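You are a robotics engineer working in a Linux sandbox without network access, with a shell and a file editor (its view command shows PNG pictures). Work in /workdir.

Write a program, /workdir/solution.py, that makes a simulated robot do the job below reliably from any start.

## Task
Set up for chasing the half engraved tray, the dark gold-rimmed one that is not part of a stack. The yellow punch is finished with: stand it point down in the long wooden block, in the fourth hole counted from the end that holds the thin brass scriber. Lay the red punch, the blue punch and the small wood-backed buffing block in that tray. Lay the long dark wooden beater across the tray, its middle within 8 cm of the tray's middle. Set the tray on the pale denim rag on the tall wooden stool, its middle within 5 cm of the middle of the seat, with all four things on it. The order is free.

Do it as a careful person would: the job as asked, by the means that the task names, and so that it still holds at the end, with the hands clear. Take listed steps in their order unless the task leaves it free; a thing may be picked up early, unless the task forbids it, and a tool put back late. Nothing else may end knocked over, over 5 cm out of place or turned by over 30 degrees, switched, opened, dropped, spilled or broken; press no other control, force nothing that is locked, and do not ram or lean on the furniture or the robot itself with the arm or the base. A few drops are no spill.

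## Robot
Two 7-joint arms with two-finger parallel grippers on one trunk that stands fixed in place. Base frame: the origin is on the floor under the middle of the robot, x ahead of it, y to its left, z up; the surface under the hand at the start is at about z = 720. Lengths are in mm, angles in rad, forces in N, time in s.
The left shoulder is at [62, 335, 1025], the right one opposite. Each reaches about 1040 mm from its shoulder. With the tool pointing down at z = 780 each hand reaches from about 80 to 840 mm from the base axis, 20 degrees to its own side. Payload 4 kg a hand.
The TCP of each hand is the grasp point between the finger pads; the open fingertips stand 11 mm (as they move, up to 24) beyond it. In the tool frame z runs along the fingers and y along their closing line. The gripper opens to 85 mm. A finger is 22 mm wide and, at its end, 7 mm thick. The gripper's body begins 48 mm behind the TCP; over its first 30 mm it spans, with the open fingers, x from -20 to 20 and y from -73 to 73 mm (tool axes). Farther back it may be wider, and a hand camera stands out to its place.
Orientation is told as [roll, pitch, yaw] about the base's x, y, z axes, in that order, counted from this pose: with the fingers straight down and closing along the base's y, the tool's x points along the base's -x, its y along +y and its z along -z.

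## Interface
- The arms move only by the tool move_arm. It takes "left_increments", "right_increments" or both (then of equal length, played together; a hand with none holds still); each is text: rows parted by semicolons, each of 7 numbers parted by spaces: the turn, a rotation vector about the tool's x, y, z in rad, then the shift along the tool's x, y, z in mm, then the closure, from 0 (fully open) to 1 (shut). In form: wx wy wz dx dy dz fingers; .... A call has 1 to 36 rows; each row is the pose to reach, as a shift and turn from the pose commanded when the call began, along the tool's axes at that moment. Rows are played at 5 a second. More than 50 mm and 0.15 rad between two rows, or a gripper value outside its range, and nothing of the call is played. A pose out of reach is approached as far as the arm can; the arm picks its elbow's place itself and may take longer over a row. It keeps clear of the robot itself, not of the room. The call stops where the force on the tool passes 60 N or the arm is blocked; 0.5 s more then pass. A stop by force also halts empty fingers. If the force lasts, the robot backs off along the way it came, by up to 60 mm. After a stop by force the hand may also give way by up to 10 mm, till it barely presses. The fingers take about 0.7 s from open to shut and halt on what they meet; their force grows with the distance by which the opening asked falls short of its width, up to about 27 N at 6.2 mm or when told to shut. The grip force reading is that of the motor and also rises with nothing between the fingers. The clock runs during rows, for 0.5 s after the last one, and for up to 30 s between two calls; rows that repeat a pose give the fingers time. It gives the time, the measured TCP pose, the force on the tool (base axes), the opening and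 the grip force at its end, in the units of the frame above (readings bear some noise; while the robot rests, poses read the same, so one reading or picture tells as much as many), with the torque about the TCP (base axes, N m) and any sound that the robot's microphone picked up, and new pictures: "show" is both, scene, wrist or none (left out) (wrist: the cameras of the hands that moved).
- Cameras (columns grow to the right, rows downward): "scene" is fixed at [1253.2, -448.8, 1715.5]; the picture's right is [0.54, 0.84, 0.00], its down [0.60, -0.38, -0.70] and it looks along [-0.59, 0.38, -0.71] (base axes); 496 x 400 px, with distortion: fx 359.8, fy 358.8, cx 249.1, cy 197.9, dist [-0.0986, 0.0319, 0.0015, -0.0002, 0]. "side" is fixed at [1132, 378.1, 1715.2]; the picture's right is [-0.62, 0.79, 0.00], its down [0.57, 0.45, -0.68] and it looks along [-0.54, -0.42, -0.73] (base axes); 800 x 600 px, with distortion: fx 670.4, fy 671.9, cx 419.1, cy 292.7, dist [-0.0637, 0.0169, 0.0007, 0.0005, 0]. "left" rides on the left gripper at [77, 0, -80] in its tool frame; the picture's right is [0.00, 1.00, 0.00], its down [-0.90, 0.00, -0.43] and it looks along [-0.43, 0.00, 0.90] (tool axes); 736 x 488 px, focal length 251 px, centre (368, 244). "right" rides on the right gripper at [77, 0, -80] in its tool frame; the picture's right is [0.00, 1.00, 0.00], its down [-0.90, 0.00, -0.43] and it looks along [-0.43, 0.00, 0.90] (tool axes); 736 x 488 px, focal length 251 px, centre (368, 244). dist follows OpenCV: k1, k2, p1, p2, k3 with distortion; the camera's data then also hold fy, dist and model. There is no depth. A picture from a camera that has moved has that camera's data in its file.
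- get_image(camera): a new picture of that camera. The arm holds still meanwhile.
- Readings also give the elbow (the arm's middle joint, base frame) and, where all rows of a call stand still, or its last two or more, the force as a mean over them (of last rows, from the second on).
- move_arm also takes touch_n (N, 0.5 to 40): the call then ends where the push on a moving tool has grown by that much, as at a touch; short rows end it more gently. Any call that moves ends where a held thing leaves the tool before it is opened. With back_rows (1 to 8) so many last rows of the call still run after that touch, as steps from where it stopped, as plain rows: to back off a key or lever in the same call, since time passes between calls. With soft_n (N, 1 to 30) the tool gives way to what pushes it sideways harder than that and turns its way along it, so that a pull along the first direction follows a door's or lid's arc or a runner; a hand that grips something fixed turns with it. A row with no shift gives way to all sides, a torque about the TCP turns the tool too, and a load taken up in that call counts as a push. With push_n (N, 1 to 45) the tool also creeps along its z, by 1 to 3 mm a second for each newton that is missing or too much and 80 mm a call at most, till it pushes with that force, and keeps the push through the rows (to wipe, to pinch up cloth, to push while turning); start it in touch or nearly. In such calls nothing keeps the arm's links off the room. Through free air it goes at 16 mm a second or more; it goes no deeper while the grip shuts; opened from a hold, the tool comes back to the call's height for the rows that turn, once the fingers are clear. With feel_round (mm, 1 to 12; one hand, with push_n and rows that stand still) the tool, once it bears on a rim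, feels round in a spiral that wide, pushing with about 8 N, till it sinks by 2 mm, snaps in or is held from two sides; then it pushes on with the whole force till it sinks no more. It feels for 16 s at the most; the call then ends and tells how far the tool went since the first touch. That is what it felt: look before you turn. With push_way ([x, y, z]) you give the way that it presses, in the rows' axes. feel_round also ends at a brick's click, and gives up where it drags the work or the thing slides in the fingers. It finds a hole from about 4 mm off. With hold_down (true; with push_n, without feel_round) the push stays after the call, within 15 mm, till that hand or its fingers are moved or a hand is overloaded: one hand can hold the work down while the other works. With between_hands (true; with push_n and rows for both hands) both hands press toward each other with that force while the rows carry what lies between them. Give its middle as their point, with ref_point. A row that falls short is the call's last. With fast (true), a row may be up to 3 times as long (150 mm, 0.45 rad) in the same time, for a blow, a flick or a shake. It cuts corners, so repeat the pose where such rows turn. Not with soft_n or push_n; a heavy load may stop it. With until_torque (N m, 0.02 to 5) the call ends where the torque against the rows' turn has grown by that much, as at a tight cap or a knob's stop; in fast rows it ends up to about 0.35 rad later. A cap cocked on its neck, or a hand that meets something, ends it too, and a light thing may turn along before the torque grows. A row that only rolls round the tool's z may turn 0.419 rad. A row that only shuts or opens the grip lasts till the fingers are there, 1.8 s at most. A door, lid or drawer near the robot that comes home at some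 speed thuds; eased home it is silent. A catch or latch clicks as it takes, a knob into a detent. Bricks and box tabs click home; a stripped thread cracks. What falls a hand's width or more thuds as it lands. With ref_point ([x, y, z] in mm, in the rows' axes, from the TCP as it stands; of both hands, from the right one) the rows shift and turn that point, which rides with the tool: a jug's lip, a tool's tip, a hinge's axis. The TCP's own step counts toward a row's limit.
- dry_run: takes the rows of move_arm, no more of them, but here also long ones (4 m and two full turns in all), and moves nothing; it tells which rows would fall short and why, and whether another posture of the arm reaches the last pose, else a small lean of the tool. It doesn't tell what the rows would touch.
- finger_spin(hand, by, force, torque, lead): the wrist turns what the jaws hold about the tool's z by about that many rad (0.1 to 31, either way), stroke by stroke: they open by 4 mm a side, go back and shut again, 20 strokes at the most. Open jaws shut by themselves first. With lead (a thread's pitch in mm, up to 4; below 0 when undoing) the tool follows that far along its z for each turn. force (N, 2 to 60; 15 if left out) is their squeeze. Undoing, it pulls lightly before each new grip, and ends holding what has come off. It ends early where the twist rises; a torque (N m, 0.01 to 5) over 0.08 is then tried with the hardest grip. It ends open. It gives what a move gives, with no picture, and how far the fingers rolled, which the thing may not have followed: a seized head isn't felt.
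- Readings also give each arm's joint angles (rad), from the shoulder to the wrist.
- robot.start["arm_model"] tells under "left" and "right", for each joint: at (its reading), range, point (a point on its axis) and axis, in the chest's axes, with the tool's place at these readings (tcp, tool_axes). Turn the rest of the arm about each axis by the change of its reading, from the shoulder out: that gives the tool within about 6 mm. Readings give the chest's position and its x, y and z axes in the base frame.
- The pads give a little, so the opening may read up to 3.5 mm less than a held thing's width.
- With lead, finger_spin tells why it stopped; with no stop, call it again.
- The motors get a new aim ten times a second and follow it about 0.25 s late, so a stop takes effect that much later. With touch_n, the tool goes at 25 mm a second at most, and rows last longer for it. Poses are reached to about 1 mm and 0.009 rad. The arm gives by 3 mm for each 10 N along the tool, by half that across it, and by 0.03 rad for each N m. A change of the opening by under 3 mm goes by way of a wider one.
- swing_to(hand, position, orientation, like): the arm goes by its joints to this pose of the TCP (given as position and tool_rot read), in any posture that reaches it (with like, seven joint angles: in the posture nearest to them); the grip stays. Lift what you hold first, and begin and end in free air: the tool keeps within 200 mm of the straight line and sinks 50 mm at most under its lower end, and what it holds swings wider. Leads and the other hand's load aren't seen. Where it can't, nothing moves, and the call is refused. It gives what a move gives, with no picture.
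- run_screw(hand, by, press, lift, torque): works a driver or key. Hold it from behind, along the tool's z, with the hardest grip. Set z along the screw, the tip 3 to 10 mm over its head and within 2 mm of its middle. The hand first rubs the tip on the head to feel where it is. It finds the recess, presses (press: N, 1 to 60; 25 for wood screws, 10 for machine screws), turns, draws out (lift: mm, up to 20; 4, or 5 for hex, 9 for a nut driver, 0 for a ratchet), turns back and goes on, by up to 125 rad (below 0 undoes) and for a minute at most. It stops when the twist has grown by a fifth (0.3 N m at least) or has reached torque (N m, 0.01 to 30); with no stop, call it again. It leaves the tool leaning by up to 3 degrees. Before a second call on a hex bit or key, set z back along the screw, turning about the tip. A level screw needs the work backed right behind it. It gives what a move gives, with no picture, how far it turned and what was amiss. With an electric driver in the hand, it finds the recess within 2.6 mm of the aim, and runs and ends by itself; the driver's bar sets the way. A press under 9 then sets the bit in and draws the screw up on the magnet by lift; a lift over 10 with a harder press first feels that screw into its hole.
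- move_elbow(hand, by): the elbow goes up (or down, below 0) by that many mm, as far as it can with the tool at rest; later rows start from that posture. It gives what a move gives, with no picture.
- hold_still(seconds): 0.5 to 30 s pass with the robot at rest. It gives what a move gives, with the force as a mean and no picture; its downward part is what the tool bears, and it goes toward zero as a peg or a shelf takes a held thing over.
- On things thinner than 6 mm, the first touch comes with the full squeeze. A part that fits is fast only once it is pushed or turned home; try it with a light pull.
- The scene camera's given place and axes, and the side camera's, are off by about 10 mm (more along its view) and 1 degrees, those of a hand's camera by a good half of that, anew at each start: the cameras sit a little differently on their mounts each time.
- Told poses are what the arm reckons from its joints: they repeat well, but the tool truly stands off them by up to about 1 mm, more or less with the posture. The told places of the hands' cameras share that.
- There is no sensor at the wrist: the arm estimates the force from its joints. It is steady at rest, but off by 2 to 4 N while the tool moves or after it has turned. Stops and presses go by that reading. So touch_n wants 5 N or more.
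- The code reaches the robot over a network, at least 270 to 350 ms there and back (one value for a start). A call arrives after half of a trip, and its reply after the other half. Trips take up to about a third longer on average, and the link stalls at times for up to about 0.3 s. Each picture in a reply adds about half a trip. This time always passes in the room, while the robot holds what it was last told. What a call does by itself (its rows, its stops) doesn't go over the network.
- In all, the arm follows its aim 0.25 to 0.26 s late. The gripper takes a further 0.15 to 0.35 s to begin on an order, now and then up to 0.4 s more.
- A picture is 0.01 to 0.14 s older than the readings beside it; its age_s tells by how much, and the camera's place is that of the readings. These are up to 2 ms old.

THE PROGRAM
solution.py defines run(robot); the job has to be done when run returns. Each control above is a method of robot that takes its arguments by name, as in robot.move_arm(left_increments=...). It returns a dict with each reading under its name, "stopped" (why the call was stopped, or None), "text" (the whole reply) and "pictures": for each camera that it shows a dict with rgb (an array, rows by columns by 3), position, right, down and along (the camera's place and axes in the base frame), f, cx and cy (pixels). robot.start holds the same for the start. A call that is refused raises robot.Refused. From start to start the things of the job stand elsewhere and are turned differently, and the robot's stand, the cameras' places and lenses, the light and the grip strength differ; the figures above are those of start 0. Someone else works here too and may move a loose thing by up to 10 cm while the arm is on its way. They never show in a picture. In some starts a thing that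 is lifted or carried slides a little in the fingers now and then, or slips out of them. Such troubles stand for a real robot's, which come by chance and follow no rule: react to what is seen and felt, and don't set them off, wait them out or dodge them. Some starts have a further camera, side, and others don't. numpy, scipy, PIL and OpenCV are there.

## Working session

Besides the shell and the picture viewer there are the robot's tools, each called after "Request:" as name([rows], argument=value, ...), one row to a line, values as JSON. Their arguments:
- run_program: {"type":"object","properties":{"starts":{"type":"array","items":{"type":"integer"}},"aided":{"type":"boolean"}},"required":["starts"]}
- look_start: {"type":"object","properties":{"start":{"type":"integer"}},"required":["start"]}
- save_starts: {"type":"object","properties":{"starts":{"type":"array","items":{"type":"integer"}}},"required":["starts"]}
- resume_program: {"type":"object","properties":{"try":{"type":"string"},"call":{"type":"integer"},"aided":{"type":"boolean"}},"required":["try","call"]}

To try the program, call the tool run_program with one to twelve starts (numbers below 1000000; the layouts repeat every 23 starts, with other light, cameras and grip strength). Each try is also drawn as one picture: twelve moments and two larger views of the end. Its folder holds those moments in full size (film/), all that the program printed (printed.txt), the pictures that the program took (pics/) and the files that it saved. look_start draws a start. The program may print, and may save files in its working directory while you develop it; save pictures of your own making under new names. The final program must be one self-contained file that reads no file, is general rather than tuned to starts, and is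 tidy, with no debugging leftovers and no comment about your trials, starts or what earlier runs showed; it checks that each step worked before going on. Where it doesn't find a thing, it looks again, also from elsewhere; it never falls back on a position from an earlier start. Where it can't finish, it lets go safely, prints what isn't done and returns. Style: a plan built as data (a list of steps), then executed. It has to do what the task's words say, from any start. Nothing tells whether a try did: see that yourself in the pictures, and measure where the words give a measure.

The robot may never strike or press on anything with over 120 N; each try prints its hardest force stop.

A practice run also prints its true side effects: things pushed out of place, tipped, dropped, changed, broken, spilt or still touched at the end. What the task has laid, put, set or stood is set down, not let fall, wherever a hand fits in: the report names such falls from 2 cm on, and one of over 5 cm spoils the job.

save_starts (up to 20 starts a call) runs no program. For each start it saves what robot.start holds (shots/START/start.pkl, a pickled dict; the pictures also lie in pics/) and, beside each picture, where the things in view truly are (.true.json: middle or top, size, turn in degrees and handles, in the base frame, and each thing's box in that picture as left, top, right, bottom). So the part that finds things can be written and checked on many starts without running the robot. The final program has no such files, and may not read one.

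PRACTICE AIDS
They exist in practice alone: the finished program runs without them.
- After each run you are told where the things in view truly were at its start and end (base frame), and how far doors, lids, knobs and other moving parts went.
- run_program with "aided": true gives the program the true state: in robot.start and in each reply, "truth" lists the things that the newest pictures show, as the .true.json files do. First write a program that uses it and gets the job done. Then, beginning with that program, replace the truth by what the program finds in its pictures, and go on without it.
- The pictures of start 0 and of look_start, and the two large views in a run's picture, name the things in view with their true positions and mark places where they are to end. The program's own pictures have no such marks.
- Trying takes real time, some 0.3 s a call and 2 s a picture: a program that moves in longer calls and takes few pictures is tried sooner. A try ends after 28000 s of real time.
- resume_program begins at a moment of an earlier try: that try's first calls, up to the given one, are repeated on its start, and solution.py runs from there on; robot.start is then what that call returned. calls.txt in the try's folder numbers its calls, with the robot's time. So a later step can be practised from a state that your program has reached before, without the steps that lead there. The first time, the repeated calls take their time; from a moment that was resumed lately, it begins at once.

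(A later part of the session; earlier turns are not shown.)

```bash
cd /workdir; ls; wc -l src/*.py; cat mk.sh fall.sh
```

```text
cal.pkl
dev.py
e1.py
e2.py
e3.py
e4.py
e5.py
e6.py
e7.py
e8.py
e9.py
ed.py
fake.py
fall.sh
lg.py
log.py
log.txt
mk.sh
mont.py
mv.py
pics
rp.py
runs
shots
solution.py
src
src_v1
src_v2
start0
t1.py
t10.py
t11.py
t12.py
t13.py
t14.py
t15.py
t16.py
t17.py
t18.py
t19.py
t2.py
t20.py
t21.py
t22.py
t3.py
t4.py
t5.py
t6.py
t7.py
t8.py
t9.py
tab.py
util.py
v
xlib.py
  119 src/a_geo.py
  170 src/b_view.py
  467 src/c_find.py
  280 src/d_body.py
  183 src/e_goals.py
  649 src/f_work.py
 1868 total
#!/bin/sh
cd /workdir; cat src/[a-f]_*.py log.py > solution.py
cd /workdir; (timeout 550 python fake.py 0 1 2 3 4 5 6 7 8 9 10 11 > /tmp/f1.txt 2>&1 & timeout 550 python fake.py 12 13 14 15 16 17 18 19 20 21 22 > /tmp/f2.txt 2>&1; wait); cat /tmp/f1.txt /tmp/f2.txt | grep -v Done | uniq -c | cut -c7- | sed 's/ az/ /g;s/calls=[0-9]* //'
```

```bash
cd /workdir; cat src/a_geo.py src/d_body.py
```

```text
import collections
import contextlib
import functools
import itertools
from dataclasses import dataclass, field, replace

import cv2
import numpy as np
from scipy import ndimage, optimize
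from scipy.spatial import cKDTree
from scipy.spatial.transform import Rotation

# ------------------------------------------------------------------ geometry
# A pose is a 4 x 4 matrix in the base frame. Lengths are in mm, named angles in degrees.

UP = np.array([0.0, 0.0, 1.0])
TOOL_DOWN = np.diag([-1.0, 1.0, -1.0])


def vec(*values):
    return np.array(values, float)


def unit(v):
    return v / np.linalg.norm(v)


def pose(place=(0, 0, 0), axes=np.eye(3)):
    T = np.eye(4)
    T[:3, :3], T[:3, 3] = axes, place
    return T


def inverse(T):
    return pose(-T[:3, :3].T @ T[:3, 3], T[:3, :3].T)


def shifted(T, by):
    return pose(T[:3, 3] + by, T[:3, :3])


def carry(T, points):
    return np.asarray(points, float) @ T[:3, :3].T + T[:3, 3]


def carry_spheres(T, spheres):
    return np.column_stack([carry(T, spheres[:, :3]), spheres[:, 3]])


def turn(rotation_vector):
    return cv2.Rodrigues(np.asarray(rotation_vector, float))[0]


def turn_of(axes):
    return Rotation.from_matrix(axes).as_rotvec()


def about(axis, degrees):
    return turn(np.eye(3)["xyz".index(axis)] * np.radians(degrees))


def heading(degrees):
    return vec(np.cos(np.radians(degrees)), np.sin(np.radians(degrees)), 0)


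def bearing(v):
    return np.degrees(np.arctan2(v[1], v[0]))


def wrapped(degrees):
    return (degrees + 180) % 360 - 180


def level(place, yaw=0.0):
    return pose(place, about("z", yaw))


def leaning(yaw, lean):
    """Tool axes that lean from straight down toward the bearing yaw, where the camera is too."""
    return about("z", yaw) @ about("y", -lean) @ about("x", 180)


def flat_distance(a, b):
    return float(np.hypot(a[0] - b[0], a[1] - b[1]))


def fanned(middle, step, count):
    """Values that spread out to both sides of the middle one."""
    return [middle + step * k for k in sorted(range(-count, count + 1), key=abs)]


def chain(start, end, count, radius):
    """Spheres (x, y, z, radius) in a line."""
    return [[*p, radius] for p in np.linspace(start, end, count)]


def finger_reach(gap):
    """How far the fingertips stand beyond the TCP at this opening."""
    return 24 - 57 * (1 - np.sqrt(1 - (gap / 114 - 0.103) ** 2))


def hand_spheres(gap):
    """The gripper, its camera and the wrist as spheres in the tool frame."""
    y, tip = gap / 2, finger_reach(gap)
    knuckle = (55 + gap / 12, -63 - gap / 3.6)
    side = [[0, 40, -80, 16], [0, 15, -86, 24]]
    side += chain((16, 22, -78), (-16, 22, -78), 2, 14) + chain((10, 13, -58), (-10, 13, -58), 2, 10)
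    for x in (-7, 0, 7):
        side += chain((x, y + 4, tip - 4), (x, y + 4, tip - 34), 5, 4)
    for x in (-1, 1):
        side += chain((7 * x, y + 10, tip - 30), (7 * x, y + 25, tip - 51), 3, 7)
        side += chain((6 * x, y + 25, tip - 51), (6 * x, *knuckle), 5, 7.5)[1:]
        side += chain((13 * x, y + 8, tip - 45), (13 * x, 13, -77), 4, 7)
    side += [[77, 12, -92, 20], [58, 28, -155, 25]]
    middle = [[16, 0, -78, 15], [-16, 0, -78, 15], [0, 0, -108, 40], [50, 0, -112, 22]]
    middle += chain((10, 0, -58), (-10, 0, -58), 2, 10) + chain((0, 0, -150), (0, 0, -310), 5, 48)
    return np.vstack([side, np.array(side) * (1, -1, 1, 1), middle])


# ------------------------------------------------------------------ the robot

HANDS = ("left", "right")
OPEN, SHUT = 85.0, 0.0
ROWS_PER_CALL = 24
TURN_PER_MM = 0.003     # a row may turn by this many rad for each mm of its pace

WRIST_BEHIND = 310.0    # from the TCP back to the wrist joint
JOINT_MARGINS = (0.12, 0.08, 0.12, 0.05, 0.12, 0.08, 0.12)
AT_EASE = vec(0, 0.7, 0, 1.7, 0, 0.5, 0)

ROBOT_FRAME = {
    "pole": post_distance(vec(60, 0), 35, lambda r: 1600),
    "crossbar": box_distance(pose((50, 0, 700)), (120, 450, 45)),
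}


class Setback(Exception):
    """Something did not go as meant. The step can be tried again after a new look."""


def strain(angles):
    """How far a posture is from one that leaves the arm free to go on in any direction."""
    return float((((angles - AT_EASE) * (0.4, 0.4, 0.9, 0, 0.7, 0.2, 0.25)) ** 2).sum())


class Arm:
    """A model of one arm: what it reaches, and where its links go."""

    def __init__(self, start, hand):
        model, chest = start["arm_model"][hand], pose(start["chest position"], np.transpose(start["chest axes"]))
        self.zero, self.limits = vec(*model["at"]), np.array(model["range"]) + np.outer(JOINT_MARGINS, (1, -1))
        self.limits[3, 0] = 0.2    # the elbow is never quite straight
        self.points = carry(chest, model["point"])
        self.axes = np.array([unit(chest[:3, :3] @ axis) for axis in model["axis"]])
        self.tool = chest @ pose(model["tcp"], Rotation.from_matrix(np.transpose(model["tool_axes"])).as_matrix())
        self.shoulder = self.points[1]

    def forward(self, angles):
        """The tool's pose, and a point on each joint's axis with the axis itself."""
        R, shift, points, axes = np.eye(3), np.zeros(3), [], []
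        for point, axis, change in zip(self.points, self.axes, angles - self.zero):
            points.append(R @ point + shift)
            axes.append(R @ axis)
            R = R @ turn(axis * change)
            shift = points[-1] - R @ point
        return pose(shift, R) @ self.tool, np.array(points), np.array(axes)

    def follow(self, goal, angles, limited=True):
        """The joint angles that bring the tool to goal with the least motion, and whether they do."""
        low, high = np.minimum(self.limits[:, 0], angles), np.maximum(self.limits[:, 1], angles)
        for _ in range(12):
            T, points, axes = self.forward(angles)
            error = np.r_[(goal[:3, 3] - T[:3, 3]) / 300, turn_of(goal[:3, :3] @ T[:3, :3].T)]
            if error @ error < 0.004 ** 2:
                return angles, True
            J = np.vstack([np.cross(axes, T[:3, 3] - points).T / 300, axes.T])
            for _ in range(2):      # a joint that is at its limit leaves the work to the others
                change = J.T @ np.linalg.solve(J @ J.T + 0.002 * np.eye(6), error)
                stuck = np.where(change < 0, angles <= low, angles >= high)
                if not (limited and stuck.any()):
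                    break
                J[:, stuck] = 0
            angles = angles + change * 0.4 / max(np.abs(change).max(), 0.4)
            angles = np.clip(angles, low, high) if limited else angles
        return angles, False

    def spans(self, T):
        """Whether the wrist is neither too near the shoulder nor too far from it, at a pose or at each of many."""
        reach = np.linalg.norm(T[..., :3, 3] - WRIST_BEHIND * T[..., :3, 2] - self.shoulder, axis=-1)
        return (255 < reach) & (reach < 721)

    def postures(self, T, angles):
        """Joint angles within the limits that give the pose T, with the wrist bent one way or the other."""
        if not self.spans(T):
            return []
        for goal in straight(self.forward(angles)[0], T, 130):
            angles, _ = self.follow(goal, angles, limited=False)
        flipped = angles * (1, 1, 1, 1, 1, -1, 1) + (0, 0, 0, 0, np.pi, 0, np.pi)
        both = [self.follow(T, np.clip(np.radians(wrapped(np.degrees(guess))), *self.limits.T)) for guess in (angles, flipped)]
        return [angles for angles, reached in both if reached]

    def arc(self, A, B, first, last, pace):
        """The tool's path from A to B while the joints turn evenly from their first angles to their last."""
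        corners = [A, *(self.forward(angles)[0] for angles in np.linspace(first, last, 14)[1:-1]), B]
        fine = np.concatenate([straight(a, b, pace / 6) for a, b in zip(corners, corners[1:])])
        return fine[(len(fine) - 1) % 6::6]

    def links(self, angles):
        """Spheres along the upper arm and the forearm."""
        shoulder, elbow, wrist = self.forward(angles)[1][[1, 3, 5]]
        return np.array(chain(shoulder, elbow, 7, 55) + chain(elbow, wrist, 6, 52)[1:])


@dataclass
class Load:
    """What a hand holds."""
    grip: "Grip"
    origin: np.ndarray  # the pose it was taken from


class Body:
    """The robot's latest readings, and the calls that move it."""

    def __init__(self, robot):
        self.robot, self.readings = robot, robot.start
        self.arms = {hand: Arm(robot.start, hand) for hand in HANDS}
        self.cameras = {hand: Camera() for hand in HANDS}
        self.openings = dict.fromkeys(HANDS, OPEN)
        self.loads = {}

    def tool(self, hand):
        axes = Rotation.from_euler("xyz", self.readings[f"{hand}_tool_rot"]).as_matrix() @ TOOL_DOWN
        return pose(self.readings[f"{hand}_position"], axes)

    def angles(self, hand):
        return vec(*self.readings[f"{hand}_joint angles"])

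    def gap(self, hand):
        return self.readings[f"{hand}_finger_gap"]

    def outline(self, hand):
        """The hand and its load as spheres in the tool frame."""
        return self.loads[hand].grip.holding() if hand in self.loads else hand_spheres(self.gap(hand))

    def spheres(self, hand):
        return np.vstack([carry_spheres(self.tool(hand), self.outline(hand)), self.arms[hand].links(self.angles(hand))])

    def view(self, hand, picture=None):
        picture = picture or self.robot.get_image(camera=hand)["pictures"][hand]
        return View(picture, self.cameras[hand], np.vstack([self.spheres(h) for h in HANDS]))

    def rows(self, hand, path):
        closure = 1 - self.openings[hand] / OPEN
        return ";".join(" ".join(f"{v:.4f}" for v in (*turn_of(T[:3, :3]), *T[:3, 3], closure))
                        for T in inverse(self.tool(hand)) @ path)

    def play(self, paths, **options):
        """Moves each named hand through its poses, one a row. True if that was stopped on the way."""
        for first in range(0, min(map(len, paths.values())), ROWS_PER_CALL):
            parts = {hand: path[first:first + ROWS_PER_CALL] for hand, path in paths.items()}
            try:
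                self.readings = self.robot.move_arm(**{f"{hand}_increments": self.rows(hand, parts[hand]) for hand in parts}, **options)
            except self.robot.Refused as refusal:
                raise Setback(f"a move was refused: {refusal}")
            for hand in parts:
                if hand in self.loads and not self.loads[hand].grip.fills(self.gap(hand)):
                    raise Setback(f"the {self.loads[hand].grip.name} is no longer in the {hand} hand")
            if self.readings["stopped"]:
                return True
            for hand, part in parts.items():
                if not alike(self.tool(hand), part[-1], 22, 6):
                    raise Setback(f"the {hand} hand fell short of its aim")
        return False

    def line(self, hand, goal, pace, **options):
        """Moves the tool straight to goal, by pace mm a row; a second hand on the same load goes along.
        True if that was stopped on the way."""
        path, hands = straight(self.tool(hand), goal, pace), self.loads if hand in self.loads else [hand]
        return self.play({h: path @ inverse(self.tool(hand)) @ self.tool(h) for h in hands}, **options)

    def fingers(self, hand, opening):
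        self.openings[hand] = opening
        self.play({hand: self.tool(hand)[None]})


# ------------------------------------------------------------------ foreseeing motions

CLUTTER = 65.0      # the height of odds and ends on the table that the scene does not list
EMPTY_PACE, LADEN_PACE, TRAY_PACE = 40, 28, 18      # mm a row
RISES = (0, 70, 160, 280)
SIDESTEPS = ((0, 0), (70, 0), (0, -70), (0, 70), (-70, 0), (150, 0))


def alike(A, B, distance, degrees):
    return (np.linalg.norm(A[:3, 3] - B[:3, 3]) < distance
            and np.linalg.norm(turn_of(A[:3, :3].T @ B[:3, :3])) < np.radians(degrees))


def sweep(start, place, pace, tilt=(0, 0, 0), yaw=0.0):
    """Poses from start along a line to place, turning by the vector tilt and by yaw rad about the vertical."""
    way, angle = place - start[:3, 3], np.linalg.norm(tilt) + abs(yaw)
    count = int(max(np.linalg.norm(way), angle / TURN_PER_MM) / pace) + 1
    done = np.linspace(0, 1, count + 1)[1:, None]
    poses = np.tile(np.eye(4), (count, 1, 1))
    poses[:, :3, :3] = (Rotation.from_rotvec(done * yaw * UP) * Rotation.from_rotvec(done * tilt)).as_matrix() @ start[:3, :3]
    poses[:, :3, 3] = start[:3, 3] + done * way
    return poses


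def straight(A, B, pace):
    return sweep(A, B[:3, 3], pace, tilt=turn_of(B[:3, :3] @ A[:3, :3].T))


def swivels(A, B, pace):
    """The two straight paths from A to B that turn about the vertical, and tilt no more than they must."""
    whole = B[:3, :3] @ A[:3, :3].T
    yaw = np.arctan2(whole[1, 0] - whole[0, 1], whole[0, 0] + whole[1, 1])
    return [sweep(A, B[:3, 3], pace, turn_of(turn(-yaw * UP) @ whole), way) for way in (yaw, yaw - np.copysign(2 * np.pi, yaw))]


def detours(A, path, pace):
    """The path from A itself, then ever higher and wider variants of it."""
    yield path
    for aside, rise in itertools.product(SIDESTEPS, RISES):
        top, across = max(A[2, 3], path[-1, 2, 3]) + rise, path.copy()
        across[:, :2, 3], across[:, 2, 3] = path[:, :2, 3] + aside, top
        yield np.concatenate([sweep(A, vec(*A[:2, 3] + aside, top), pace), across, sweep(across[-1], path[-1, :3, 3], pace)])


@dataclass
class Route:
    path: np.ndarray    # the tool's poses, one a row
    angles: np.ndarray  # the joints at its end

    def cost(self):
        return strain(self.angles) + 0.03 * len(self.path)


class Planner:
    """Tries out one arm's motions among the obstacles, without moving."""

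    def __init__(self, arm, obstacles):
        self.arm, self.obstacles = arm, obstacles

    def clearances(self, poses, outline):
        """For each obstacle, how near it comes at each pose to the spheres that ride with the tool."""
        centres = np.einsum("mij,nj->mni", poses[:, :3, :3], outline[:, :3]) + poses[:, None, :3, 3]
        return {name: (distance(centres) - outline[:, 3]).min(axis=1) for name, distance in self.obstacles.items()}

    def room(self, path, outline, touching=()):
        """The least clearance of the spheres along the path, but for obstacles that they only touch."""
        nearest = {name: near.min() for name, near in self.clearances(path, outline).items()}
        return min(near for name, near in nearest.items() if name not in touching or near < -4)

    def trace(self, path, angles):
        """The joint angles at the path's end, or None if the arm cannot follow it freely."""
        links = [self.arm.links(angles)[2:]]
        for T in path:
            before = angles
            angles, reached = self.arm.follow(T, angles)
            if not reached or np.abs(angles - before).max() > 0.45:
                return None
            links.append(self.arm.links(angles)[2:])
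        links = np.array(links)
        for name, distance in self.obstacles.items():
            near = (distance(links[..., :3]) - links[..., 3]).min(axis=1)
            if near.min() < min(10 + CLUTTER * (name == "table"), near[0] - 5):
                return None
        return angles

    def airy(self, A, path, outline, room):
        """Whether the path gains that much room as it leaves A, and keeps it until it nears its end."""
        poses = np.concatenate([A[None], path])
        gone = np.r_[0, np.cumsum(np.linalg.norm(np.diff(poses[:, :2, 3], axis=0), axis=1))]
        for name, near in self.clearances(poses, outline).items():
            ends = np.minimum(near[0] + 0.2 * gone, near[-1] + 0.2 * (gone[-1] - gone))
            if (near < np.minimum(ends - 2, room + CLUTTER * (name == "table"))).any():
                return False
        return True

    def routes(self, A, B, angles, grip=None):
        """Free ways from A to B, with what the grip holds. The shortest that strains the arm least comes first."""
        postures = self.arm.postures(B, angles)
        if not postures:
            return []
        outline, pace = (grip.holding(), LADEN_PACE) if grip else (hand_spheres(OPEN), EMPTY_PACE)
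        plain, arcs = swivels(A, B, pace), [self.arm.arc(A, B, angles, posture, pace) for posture in postures]
        choices = [plain[:1] + arcs] if grip is None else [plain, arcs] if grip.name in PUNCHES else [plain]
        for room, bases in itertools.product((30, 12), choices):
            routes = []
            for base in bases:
                free = (path for path in detours(A, base, pace) if self.arm.spans(path[3:]).all() and self.airy(A, path, outline, room))
                traced = (Route(path, self.trace(path, angles)) for path in itertools.islice(free, 3))
                routes += itertools.islice((route for route in traced if route.angles is not None), 1)
            if routes:
                return sorted(routes, key=Route.cost)
        return []
```

```bash
cd /workdir; cat src/e_goals.py; sed -n 1,250p src/f_work.py
```

```text
# ------------------------------------------------------------------ grips

FINGER_HALF_WIDTH = 11.0


@dataclass(frozen=True, eq=False)
class Grip:
    kind: Kind
    tool: np.ndarray    # the tool's pose in the thing's frame
    width: float        # of the thing between the pads
    opening: float      # of the fingers before and after

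    @property
    def name(self):
        return self.kind.name

    def thing(self):
        """The held thing as spheres in the tool frame."""
        return carry_spheres(inverse(self.tool), self.kind.body)

    def holding(self):
        return np.vstack([hand_spheres(self.width), self.thing()])

    def fills(self, gap):
        return 0.4 * self.width < gap < self.width + 20


def top_grip(kind, yaw, lean, above, along=0.0, slack=24.0):
    """Fingers that straddle the thing at `along`, their lowest corner `above` its underside."""
    length, width, thickness = kind.half
    width, axes = 2 * (length if yaw % 180 else width), leaning(yaw, lean)
    tips = vec(along, 0, above - thickness + FINGER_HALF_WIDTH * abs(np.sin(np.radians(lean))))
    tips[:2] += min(thickness, 10) * axes[:2, 2]
    return Grip(kind, pose(tips - finger_reach(width) * axes[:, 2], axes), width, min(width + slack, OPEN))


def grips(kind, T, aim):
    """The ways to take a thing that is at the pose T and is to end like the pose aim, best first."""
    if standing(T):
        return [top_grip(kind, 180, -lean, -4, along=-10) for lean in (26, 18, 35)]
    if standing(aim):
        return [top_grip(kind, 180, -lean, 1, along=-10) for lean in (18, 26, 12)]
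    if kind.name in PUNCHES:
        return [top_grip(kind, yaw, lean, 1, along, slack) for along, slack in ((0, 24), (0, 12), (-28, 12), (18, 12))
                for lean in (0, 15, -15, 30, 50) for yaw in (0, 180)]
    if kind.name == BUFFER:
        return [top_grip(kind, yaw, lean, 2 * kind.half[2] - 28, 0, slack) for slack in (24, 12)
                for lean in (0, -15, 15, -28, 28, 50) for yaw in (0, 90)]
    return [top_grip(kind, 0, lean, 2 * kind.half[2] - 25, along, 18) for along in (0, 15, -15) for lean in (0, 20, 45, 52, 58)]


@dataclass(frozen=True)
class Pinch:
    """A grip that lies flat on the tray's sloping wall. The wrists must be wide apart while the tray is near
    and closer together when it is far, so the pads may swivel on the wall along the way."""
    grip: Grip
    swivel: np.ndarray  # a rotation vector in the tool frame
    cost: float

    def path(self, flight, tool):
        """The poses of a tool that starts at `tool` in the tray's frame, while the tray follows the flight."""
        gone = np.linalg.norm(flight[:, :2, 3] - flight[0, :2, 3], axis=1)
        pads, turns = pose((0, 0, 5)), np.tile(np.eye(4), (len(flight), 1, 1))
        turns[:, :3, :3] = Rotation.from_rotvec(np.outer(gone / gone[-1], self.swivel)).as_matrix()
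        return flight @ tool @ pads @ turns @ inverse(pads)


def pinches(hand):
    """The ways for a hand to hold its side of the tray, best first: across from the other hand, and with little swivel."""
    sign, found = 1 if hand == "left" else -1, []
    for side, skew, roll in itertools.product(range(70, 127, 4), range(-10, 41, 10), (0, 180)):
        axes = leaning(180, 53) @ about("z", 90) @ about("y", -sign * skew) @ about("z", roll)
        grip = Grip(KINDS[TRAY], level((0, 0, 0), sign * side) @ pose((152, 0, 12), axes), 3.5, 22)
        found += [Pinch(grip, about("z", roll) @ np.radians([0, -sign * swivel, 0]), abs(side - 90) + 1.2 * swivel + 0.25 * abs(skew))
                  for swivel in range(0, min(43 - skew, 33), 6)]
    return sorted(found, key=lambda pinch: pinch.cost)


def rolled(T, facing):
    """The frames of a standing punch, all round its own axis, beginning with the one that faces that bearing."""
    tilt = pose(T[:3, 3], turn(np.cross(-UP, T[:3, 0])))
    return [tilt @ upright((0, 0, 0), yaw) for yaw in fanned(facing, 15, 11)]


def frames(name, T, shoulder):
    """The frames that describe a thing's pose equally well."""
    if name in PUNCHES:
        return rolled(T, bearing(shoulder - T[:3, 3])) if standing(T) else [T]
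    return [T, T @ level((0, 0, 0), 180)]


# ------------------------------------------------------------------ goals
# A goal gives the poses that would meet it, best first, and tells whether the scene meets it.

def lies_in_tray(scene, name):
    if name not in scene.poses or TRAY not in scene.poses or standing(scene.poses[name]):
        return False
    place, tray = scene.place(name), scene.place(TRAY)
    return flat_distance(place, tray) < TRAY_FLOOR_RADIUS + 15 and abs(place[2] - tray[2]) < 25


@dataclass(frozen=True)
class InTray:
    """Things lie side by side along the line from the robot, so that the beater's line hides none of them."""
    aside: float    # to the left of the tray's middle
    support, words = TRAY, "lie in the tray"

    def aims(self, scene, name):
        ahead, half = bearing(scene.place(TRAY)), scene.kinds[name].half[:2]
        spots = [xy for xy in area(fanned(0, 14, 4), fanned(self.aside, 6, 28))
                 if np.hypot(*(np.abs(xy[:2]) + half)) < TRAY_FLOOR_RADIUS + 3]
        spots.sort(key=lambda xy: np.hypot(2 * xy[0], xy[1] - self.aside) + 100 * (abs(xy[1]) < KINDS[BEATER].half[1] + half[1]))
        places = carry(level(scene.place(TRAY), ahead), spots)
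        return scene.resting(scene.kinds[name], np.array([(x, y, ahead + yaw) for x, y, _ in places for yaw in (0, 180)]))

    def met(self, scene, name):
        return lies_in_tray(scene, name)


@dataclass(frozen=True)
class InHole:
    number: int
    support, words = BLOCK, "stand point down in its hole"

    def aims(self, scene, name):
        return rolled(upright(scene.hole(self.number) + (KINDS[name].half[0] - HOLE_DEPTH) * UP, 0), 200)

    def met(self, scene, name):
        return standing(scene.poses[name]) and flat_distance(scene.place(name), scene.hole(self.number)) < 15


@dataclass(frozen=True)
class OnSeat:
    within: float
    support, words = SEAT, "stand on the middle of the seat"

    def aims(self, scene, name):
        middle = scene.place(SEAT) + KINDS[name].half[2] * UP
        return [level(middle, yaw) for yaw in fanned(0, 10, 3)]

    def met(self, scene, name):
        place, seat = scene.place(name), scene.place(SEAT)
        return place[2] > seat[2] and flat_distance(place, seat) < self.within


@dataclass(frozen=True)
class AcrossTray:
    within: float
    support, words = TRAY, "lie across the tray"

    def aims(self, scene, name):
        tray = scene.place(TRAY)
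        middle = tray + (KINDS[TRAY].half[2] + scene.kinds[name].half[2]) * UP
        return [level(middle, bearing(tray) + yaw + flip) @ pose((0, aside, 0))
                for yaw in fanned(0, 15, 6) for aside in fanned(0, 12, 4) for flip in (0, 180)]

    def met(self, scene, name):
        T, tray = scene.poses[name], scene.place(TRAY)
        ends = carry(T, [(side * KINDS[name].half[0], 0, 0) for side in (-1, 1)])
        return (flat_distance(T[:3, 3], tray) < self.within and T[2, 3] > tray[2]
                and max(flat_distance(end, tray) for end in ends) > TRAY_RADIUS)


@dataclass(frozen=True)
class Aside:
    """A free place on the table, between the arms, from which a thing can be taken anew."""
    support = None

    def aims(self, scene, name):
        places = area(fanned(scene.bare[0], 40, 1), fanned(scene.bare[1], 40, 1))
        return scene.resting(scene.kinds[name], np.array([(x, y, yaw) for x, y, _ in places for yaw in (-45, 135, -20, 160, -70, 110)]))


@dataclass(frozen=True)
class Back:
    """The place that a thing was taken from."""
    origin: np.ndarray
    support = None

    def aims(self, scene, name):
        return [self.origin]


# ------------------------------------------------------------------ looking and handling

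CAMERA_PLACE, CAMERA_AXIS = vec(77, 0, -80), unit(vec(-0.43, 0, 0.9))     # in the tool frame
TABLE_MIDDLE, TABLE_REACH = vec(560, 0, TABLE), vec(380, 750)
STEEP, SLANTED = (25, 42, 58), (48, 58, 0)     # leans of the tool; at 25 degrees the camera looks straight down
PARKED = {"left": vec(350, 430, 1100), "right": vec(350, -430, 1100)}

# Poses high above everything from which the bench is surveyed: hand, place, yaw and lean of the tool.
OUTLOOKS = [
    ("right", (380, -420, 1130), 90, 20),
    ("left", (400, 230, 1200), -90, 20),
    ("left", (540, 300, 1300), -10, 50),
    ("left", (600, 40, 1300), 15, 50),
]
FURTHER_OUTLOOKS = [
    ("left", (400, 420, 1250), 20, 30),
    ("left", (520, 480, 1320), 30, 55),
    ("right", (450, -560, 1200), -30, 25),
    ("right", (560, -250, 1320), 10, 55),
    ("right", (450, -100, 1200), 40, 25),
]

AMPLE_ROOM, LEAST_ROOM = 8.0, 1.5
LEAD_IN, HOVER, LIFT, ABOVE = 52.0, 85.0, 70.0, (110.0, 60.0)
TRAY_LIFT = 32.0
GUARD_N, TOUCH_N = 9, 6


class Impasse(Setback):
    """There is no way to do a step as things stand."""


def entry(grasp):
    return grasp @ pose((0, 0, -LEAD_IN))


def hover(grasp):
    return shifted(entry(grasp), HOVER * UP)


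def lookout(grasp):
    """A pose above a grasp of the tray, high enough for a picture of all of it."""
    return shifted(hover(grasp), 100 * UP)


def way_out(grasp):
    """The path of the open hand from a grasp to its hover."""
    return np.concatenate([grasp[None], straight(grasp, entry(grasp), 20), straight(entry(grasp), hover(grasp), 25)])


def way_in(grasp):
    """The path of the open hand from its lookout to a grasp of the tray."""
    return np.concatenate([straight(lookout(grasp), hover(grasp), 40), way_out(grasp)[::-1]])


def other(hand):
    return HANDS[1 - HANDS.index(hand)]


def by_room(options, room_of):
    """The options with ample room in their own order, then the tight ones, the roomiest first."""
    tight = []
    for option in options:
        room = room_of(option)
        if room >= AMPLE_ROOM:
            yield option
        elif room >= LEAST_ROOM:
            tight.append((room, option))
    yield from (option for _, option in sorted(tight, key=lambda pair: -pair[0]))


class Mover:
    """Moves the hands through free air."""

    def __init__(self, robot):
        self.body, self.scene = Body(robot), Scene()

    def planner(self, hand, without=(), alone=False):
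        """A planner for the hand; alone, it counts on the other arm making way."""
        obstacles = {name: distance for name, distance in self.scene.obstacles().items() if name not in without}
        if not alone:
            obstacles["other arm"] = spheres_distance(self.body.spheres(other(hand)))
        return Planner(self.body.arms[hand], obstacles | ROBOT_FRAME)

    def travel(self, paths):
        if self.body.play(paths):
            raise Setback(f"a hand was stopped on its way: {self.body.readings['stopped']}")

    def go(self, hand, goals):
        """Takes the empty hand to the first of the goals that it can get to. False if there is none."""
        planner, start = self.planner(hand), self.body.tool(hand)
        clear = (goal for goal in goals if planner.arm.spans(goal) and planner.room(goal[None], hand_spheres(OPEN)) > 25)
        for goal in itertools.islice(clear, 12):
            for route in planner.routes(start, goal, self.body.angles(hand)):
                self.travel({hand: route.path})
                return True
        return False

    def park(self, hand):
        if hand not in self.body.loads and np.linalg.norm(self.body.tool(hand)[:3, 3] - PARKED[hand]) > 90:
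            if not self.go(hand, [pose(PARKED[hand] + rise * UP, leaning(yaw, 0)) for yaw in fanned(0, 60, 3) for rise in (0, 80)]):
                raise Setback(f"the {hand} hand finds no free way back")

    def free_hands(self, place):
        """The empty hands, the one on that place's side first."""
        return [hand for hand in (HANDS if place[1] > -200 else HANDS[::-1]) if hand not in self.body.loads]


class Looker(Mover):
    """Keeps the scene up to date."""

    def view_from(self, hand, goals):
        """A view from the first of the tool poses that the hand can get to, or None."""
        self.body.openings[hand] = OPEN
        return self.body.view(hand) if self.go(hand, goals) else None

    def outlooks(self, poses):
        """Views from those of the poses that a free hand can get to."""
        for hand, place, yaw, lean in poses:
            if hand not in self.body.loads:
                if flat_distance(place, self.body.tool(other(hand))[:3, 3]) < 300:
                    self.park(other(hand))
                view = self.view_from(hand, [pose(vec(*place) + rise * UP, leaning(yaw, lean)) for rise in (0, 60)])
                if view:
                    yield view

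    def look(self, place, distance, turned=0, leans=STEEP):
        """A view of a place from above, at the first of the tool's leans that a free hand can manage."""
        for hand in self.free_hands(place):
            self.park(other(hand))
            outward, goals = bearing(place - self.body.arms[hand].shoulder), []
            for lean, farther, yaw in itertools.product(leans, (0, 70), fanned(outward + turned, 30, 5)):
                axes = leaning(yaw, lean)
                goals.append(pose(place - axes @ (CAMERA_PLACE + (distance + farther) * CAMERA_AXIS), axes))
            view = self.view_from(hand, goals)
            if view:
                return view
        raise Setback("no hand can get a view of the place")

    def look_at(self, name, farther=0, turned=0):
        """A view of where a thing was last. A standing punch hides its sleeve from straight above."""
        T, distance = self.scene.poses[name], 380 if name in (TRAY, BEATER) else 300
        return self.look(T[:3, 3], distance + farther, turned, SLANTED if standing(T) else STEEP)

    def spot(self, name, views, near, reach, in_passing=False):
        """Finds a thing in the views and notes its pose. If it is not there, its old pose is in doubt.
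        A sighting in passing can confirm a pose or cast doubt on it, but does not settle a new one."""
        scene = self.scene
        sighting, old = find(scene, name, views, near, reach), scene.poses.get(name)
        if sighting is None:
            scene.doubtful.add(name)
            return False
        score, kind, T = sighting
        same = old is not None and agree(name, old, T)
        if name == BLOCK and old is not None:
            T = T @ level((0, 0, 0), 0 if old[:3, 0] @ T[:3, 0] > 0 else 180)
            scene.block_read &= same
        clearer_stands = in_passing or same and name in (BLOCK, TRAY)
        if not clearer_stands or score > scene.scores[name] - 0.02:
            scene.scores[name], scene.kinds[name], scene.poses[name] = score, kind, T
        scene.doubtful.discard(name)
        if in_passing and not same:
            scene.doubtful.add(name)
        return True

    def refresh(self, view, sought=()):
        """Finds anew the sought things, and whatever else ought to be in plain view."""
        for name in THINGS:
            if name in self.scene.poses and (name in sought or in_plain_view(self.scene, name, view)):
                self.spot(name, [view], self.scene.place(name), 130, name not in sought and self.scene.knows(name))

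    def search(self, name):
        """Makes sure of a thing's pose: looks where it was last, from several sides, then everywhere."""
        if self.scene.knows(name):
            return
        if name in self.scene.poses:
            near = self.scene.place(name)
            for farther, turned, reach in ((0, 0, 150), (90, -80, 300), (90, 80, 300)):
                view = self.look_at(name, farther, turned)
                self.refresh(view)
                if self.spot(name, [view], near, reach):
                    return
        views = self.outlooks(OUTLOOKS + FURTHER_OUTLOOKS)
        if name == SEAT or not any(self.spot(name, [view], TABLE_MIDDLE, TABLE_REACH) for view in views):
            raise Impasse(f"the {name} is nowhere to be seen")

    def study_block(self):
        """Looks closely at the block, to tell its ends apart and see what stands in it."""
        scene, views = self.scene, []
        for turned in (-50, 0, -100, 50):
            self.search(BLOCK)
            views.append(self.look(scene.place(BLOCK), 290, turned))
            self.refresh(views[-1], [BLOCK])
            for name in PUNCHES:
                if not scene.knows(name):
                    self.spot(name, views[-1:], scene.place(BLOCK), 150)
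            scene.block_read = scene.knows(BLOCK) and read_block(scene, views[-2:])
            if scene.block_read:
                return views
        raise Setback("the scriber's end of the block cannot be told")

    def note_seat(self, views):
        found = find_seat(views)
        if found:
            self.scene.poses[SEAT], self.scene.seat_half = found
        return bool(found)

    def survey(self):
        """Calibrates the hand cameras on the table top and finds the furniture and the things."""
        scene, body = self.scene, self.body
        views = [body.view(hand, body.robot.start["pictures"][hand]) for hand in HANDS]
        views += self.outlooks(OUTLOOKS)
        calibrate(views)
        scene.stacks, further = find_stacks(views), self.outlooks(FURTHER_OUTLOOKS)
        while not self.note_seat(views[::-1]) and (view := next(further, None)):
            views.append(view)
        for name in THINGS:
            self.spot(name, views[:4], TABLE_MIDDLE, TABLE_REACH)
        if SEAT in scene.poses:
            views.append(self.look(scene.place(SEAT), 380))
        views += self.study_block()
        calibrate(views)
        self.note_seat(views[::-1])
        self.refresh(views[-1], [BLOCK])
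        self.search(TRAY)
        scene.bare = scene.place(TRAY)


class Worker(Looker):
    """Takes things and puts them down."""

    def supports(self, kind, T):
        """What a thing rests on, or stands in, at the pose T."""
        centres, radii, obstacles = carry(T, kind.body[:, :3]), kind.body[:, 3], self.scene.obstacles()

        def bears(distance):
            near = distance(centres) - radii
            return (near < 0).any() if standing(T) else ((near < 4) & (distance(centres + UP) - radii > near + 0.6)).any()
        return [name for name in ("table", TRAY, BLOCK, SEAT) if name != kind.name and name in obstacles and bears(obstacles[name])]

    def room_to_take(self, planner, T, grip):
        """The room that the open hand has round a thing at the pose T, and on its way there."""
        grasp = T @ grip.tool
        if not planner.arm.spans(way_out(grasp)).all():
            return -np.inf
        return planner.room(way_out(shifted(grasp, 4 * UP))[:6], hand_spheres(grip.opening), self.supports(grip.kind, T))

    def room_to_put(self, planner, T, grip):
        """The room that a thing has at the pose T, and the hand as it opens and leaves."""
        grasp, supports = T @ grip.tool, self.supports(grip.kind, T)
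```

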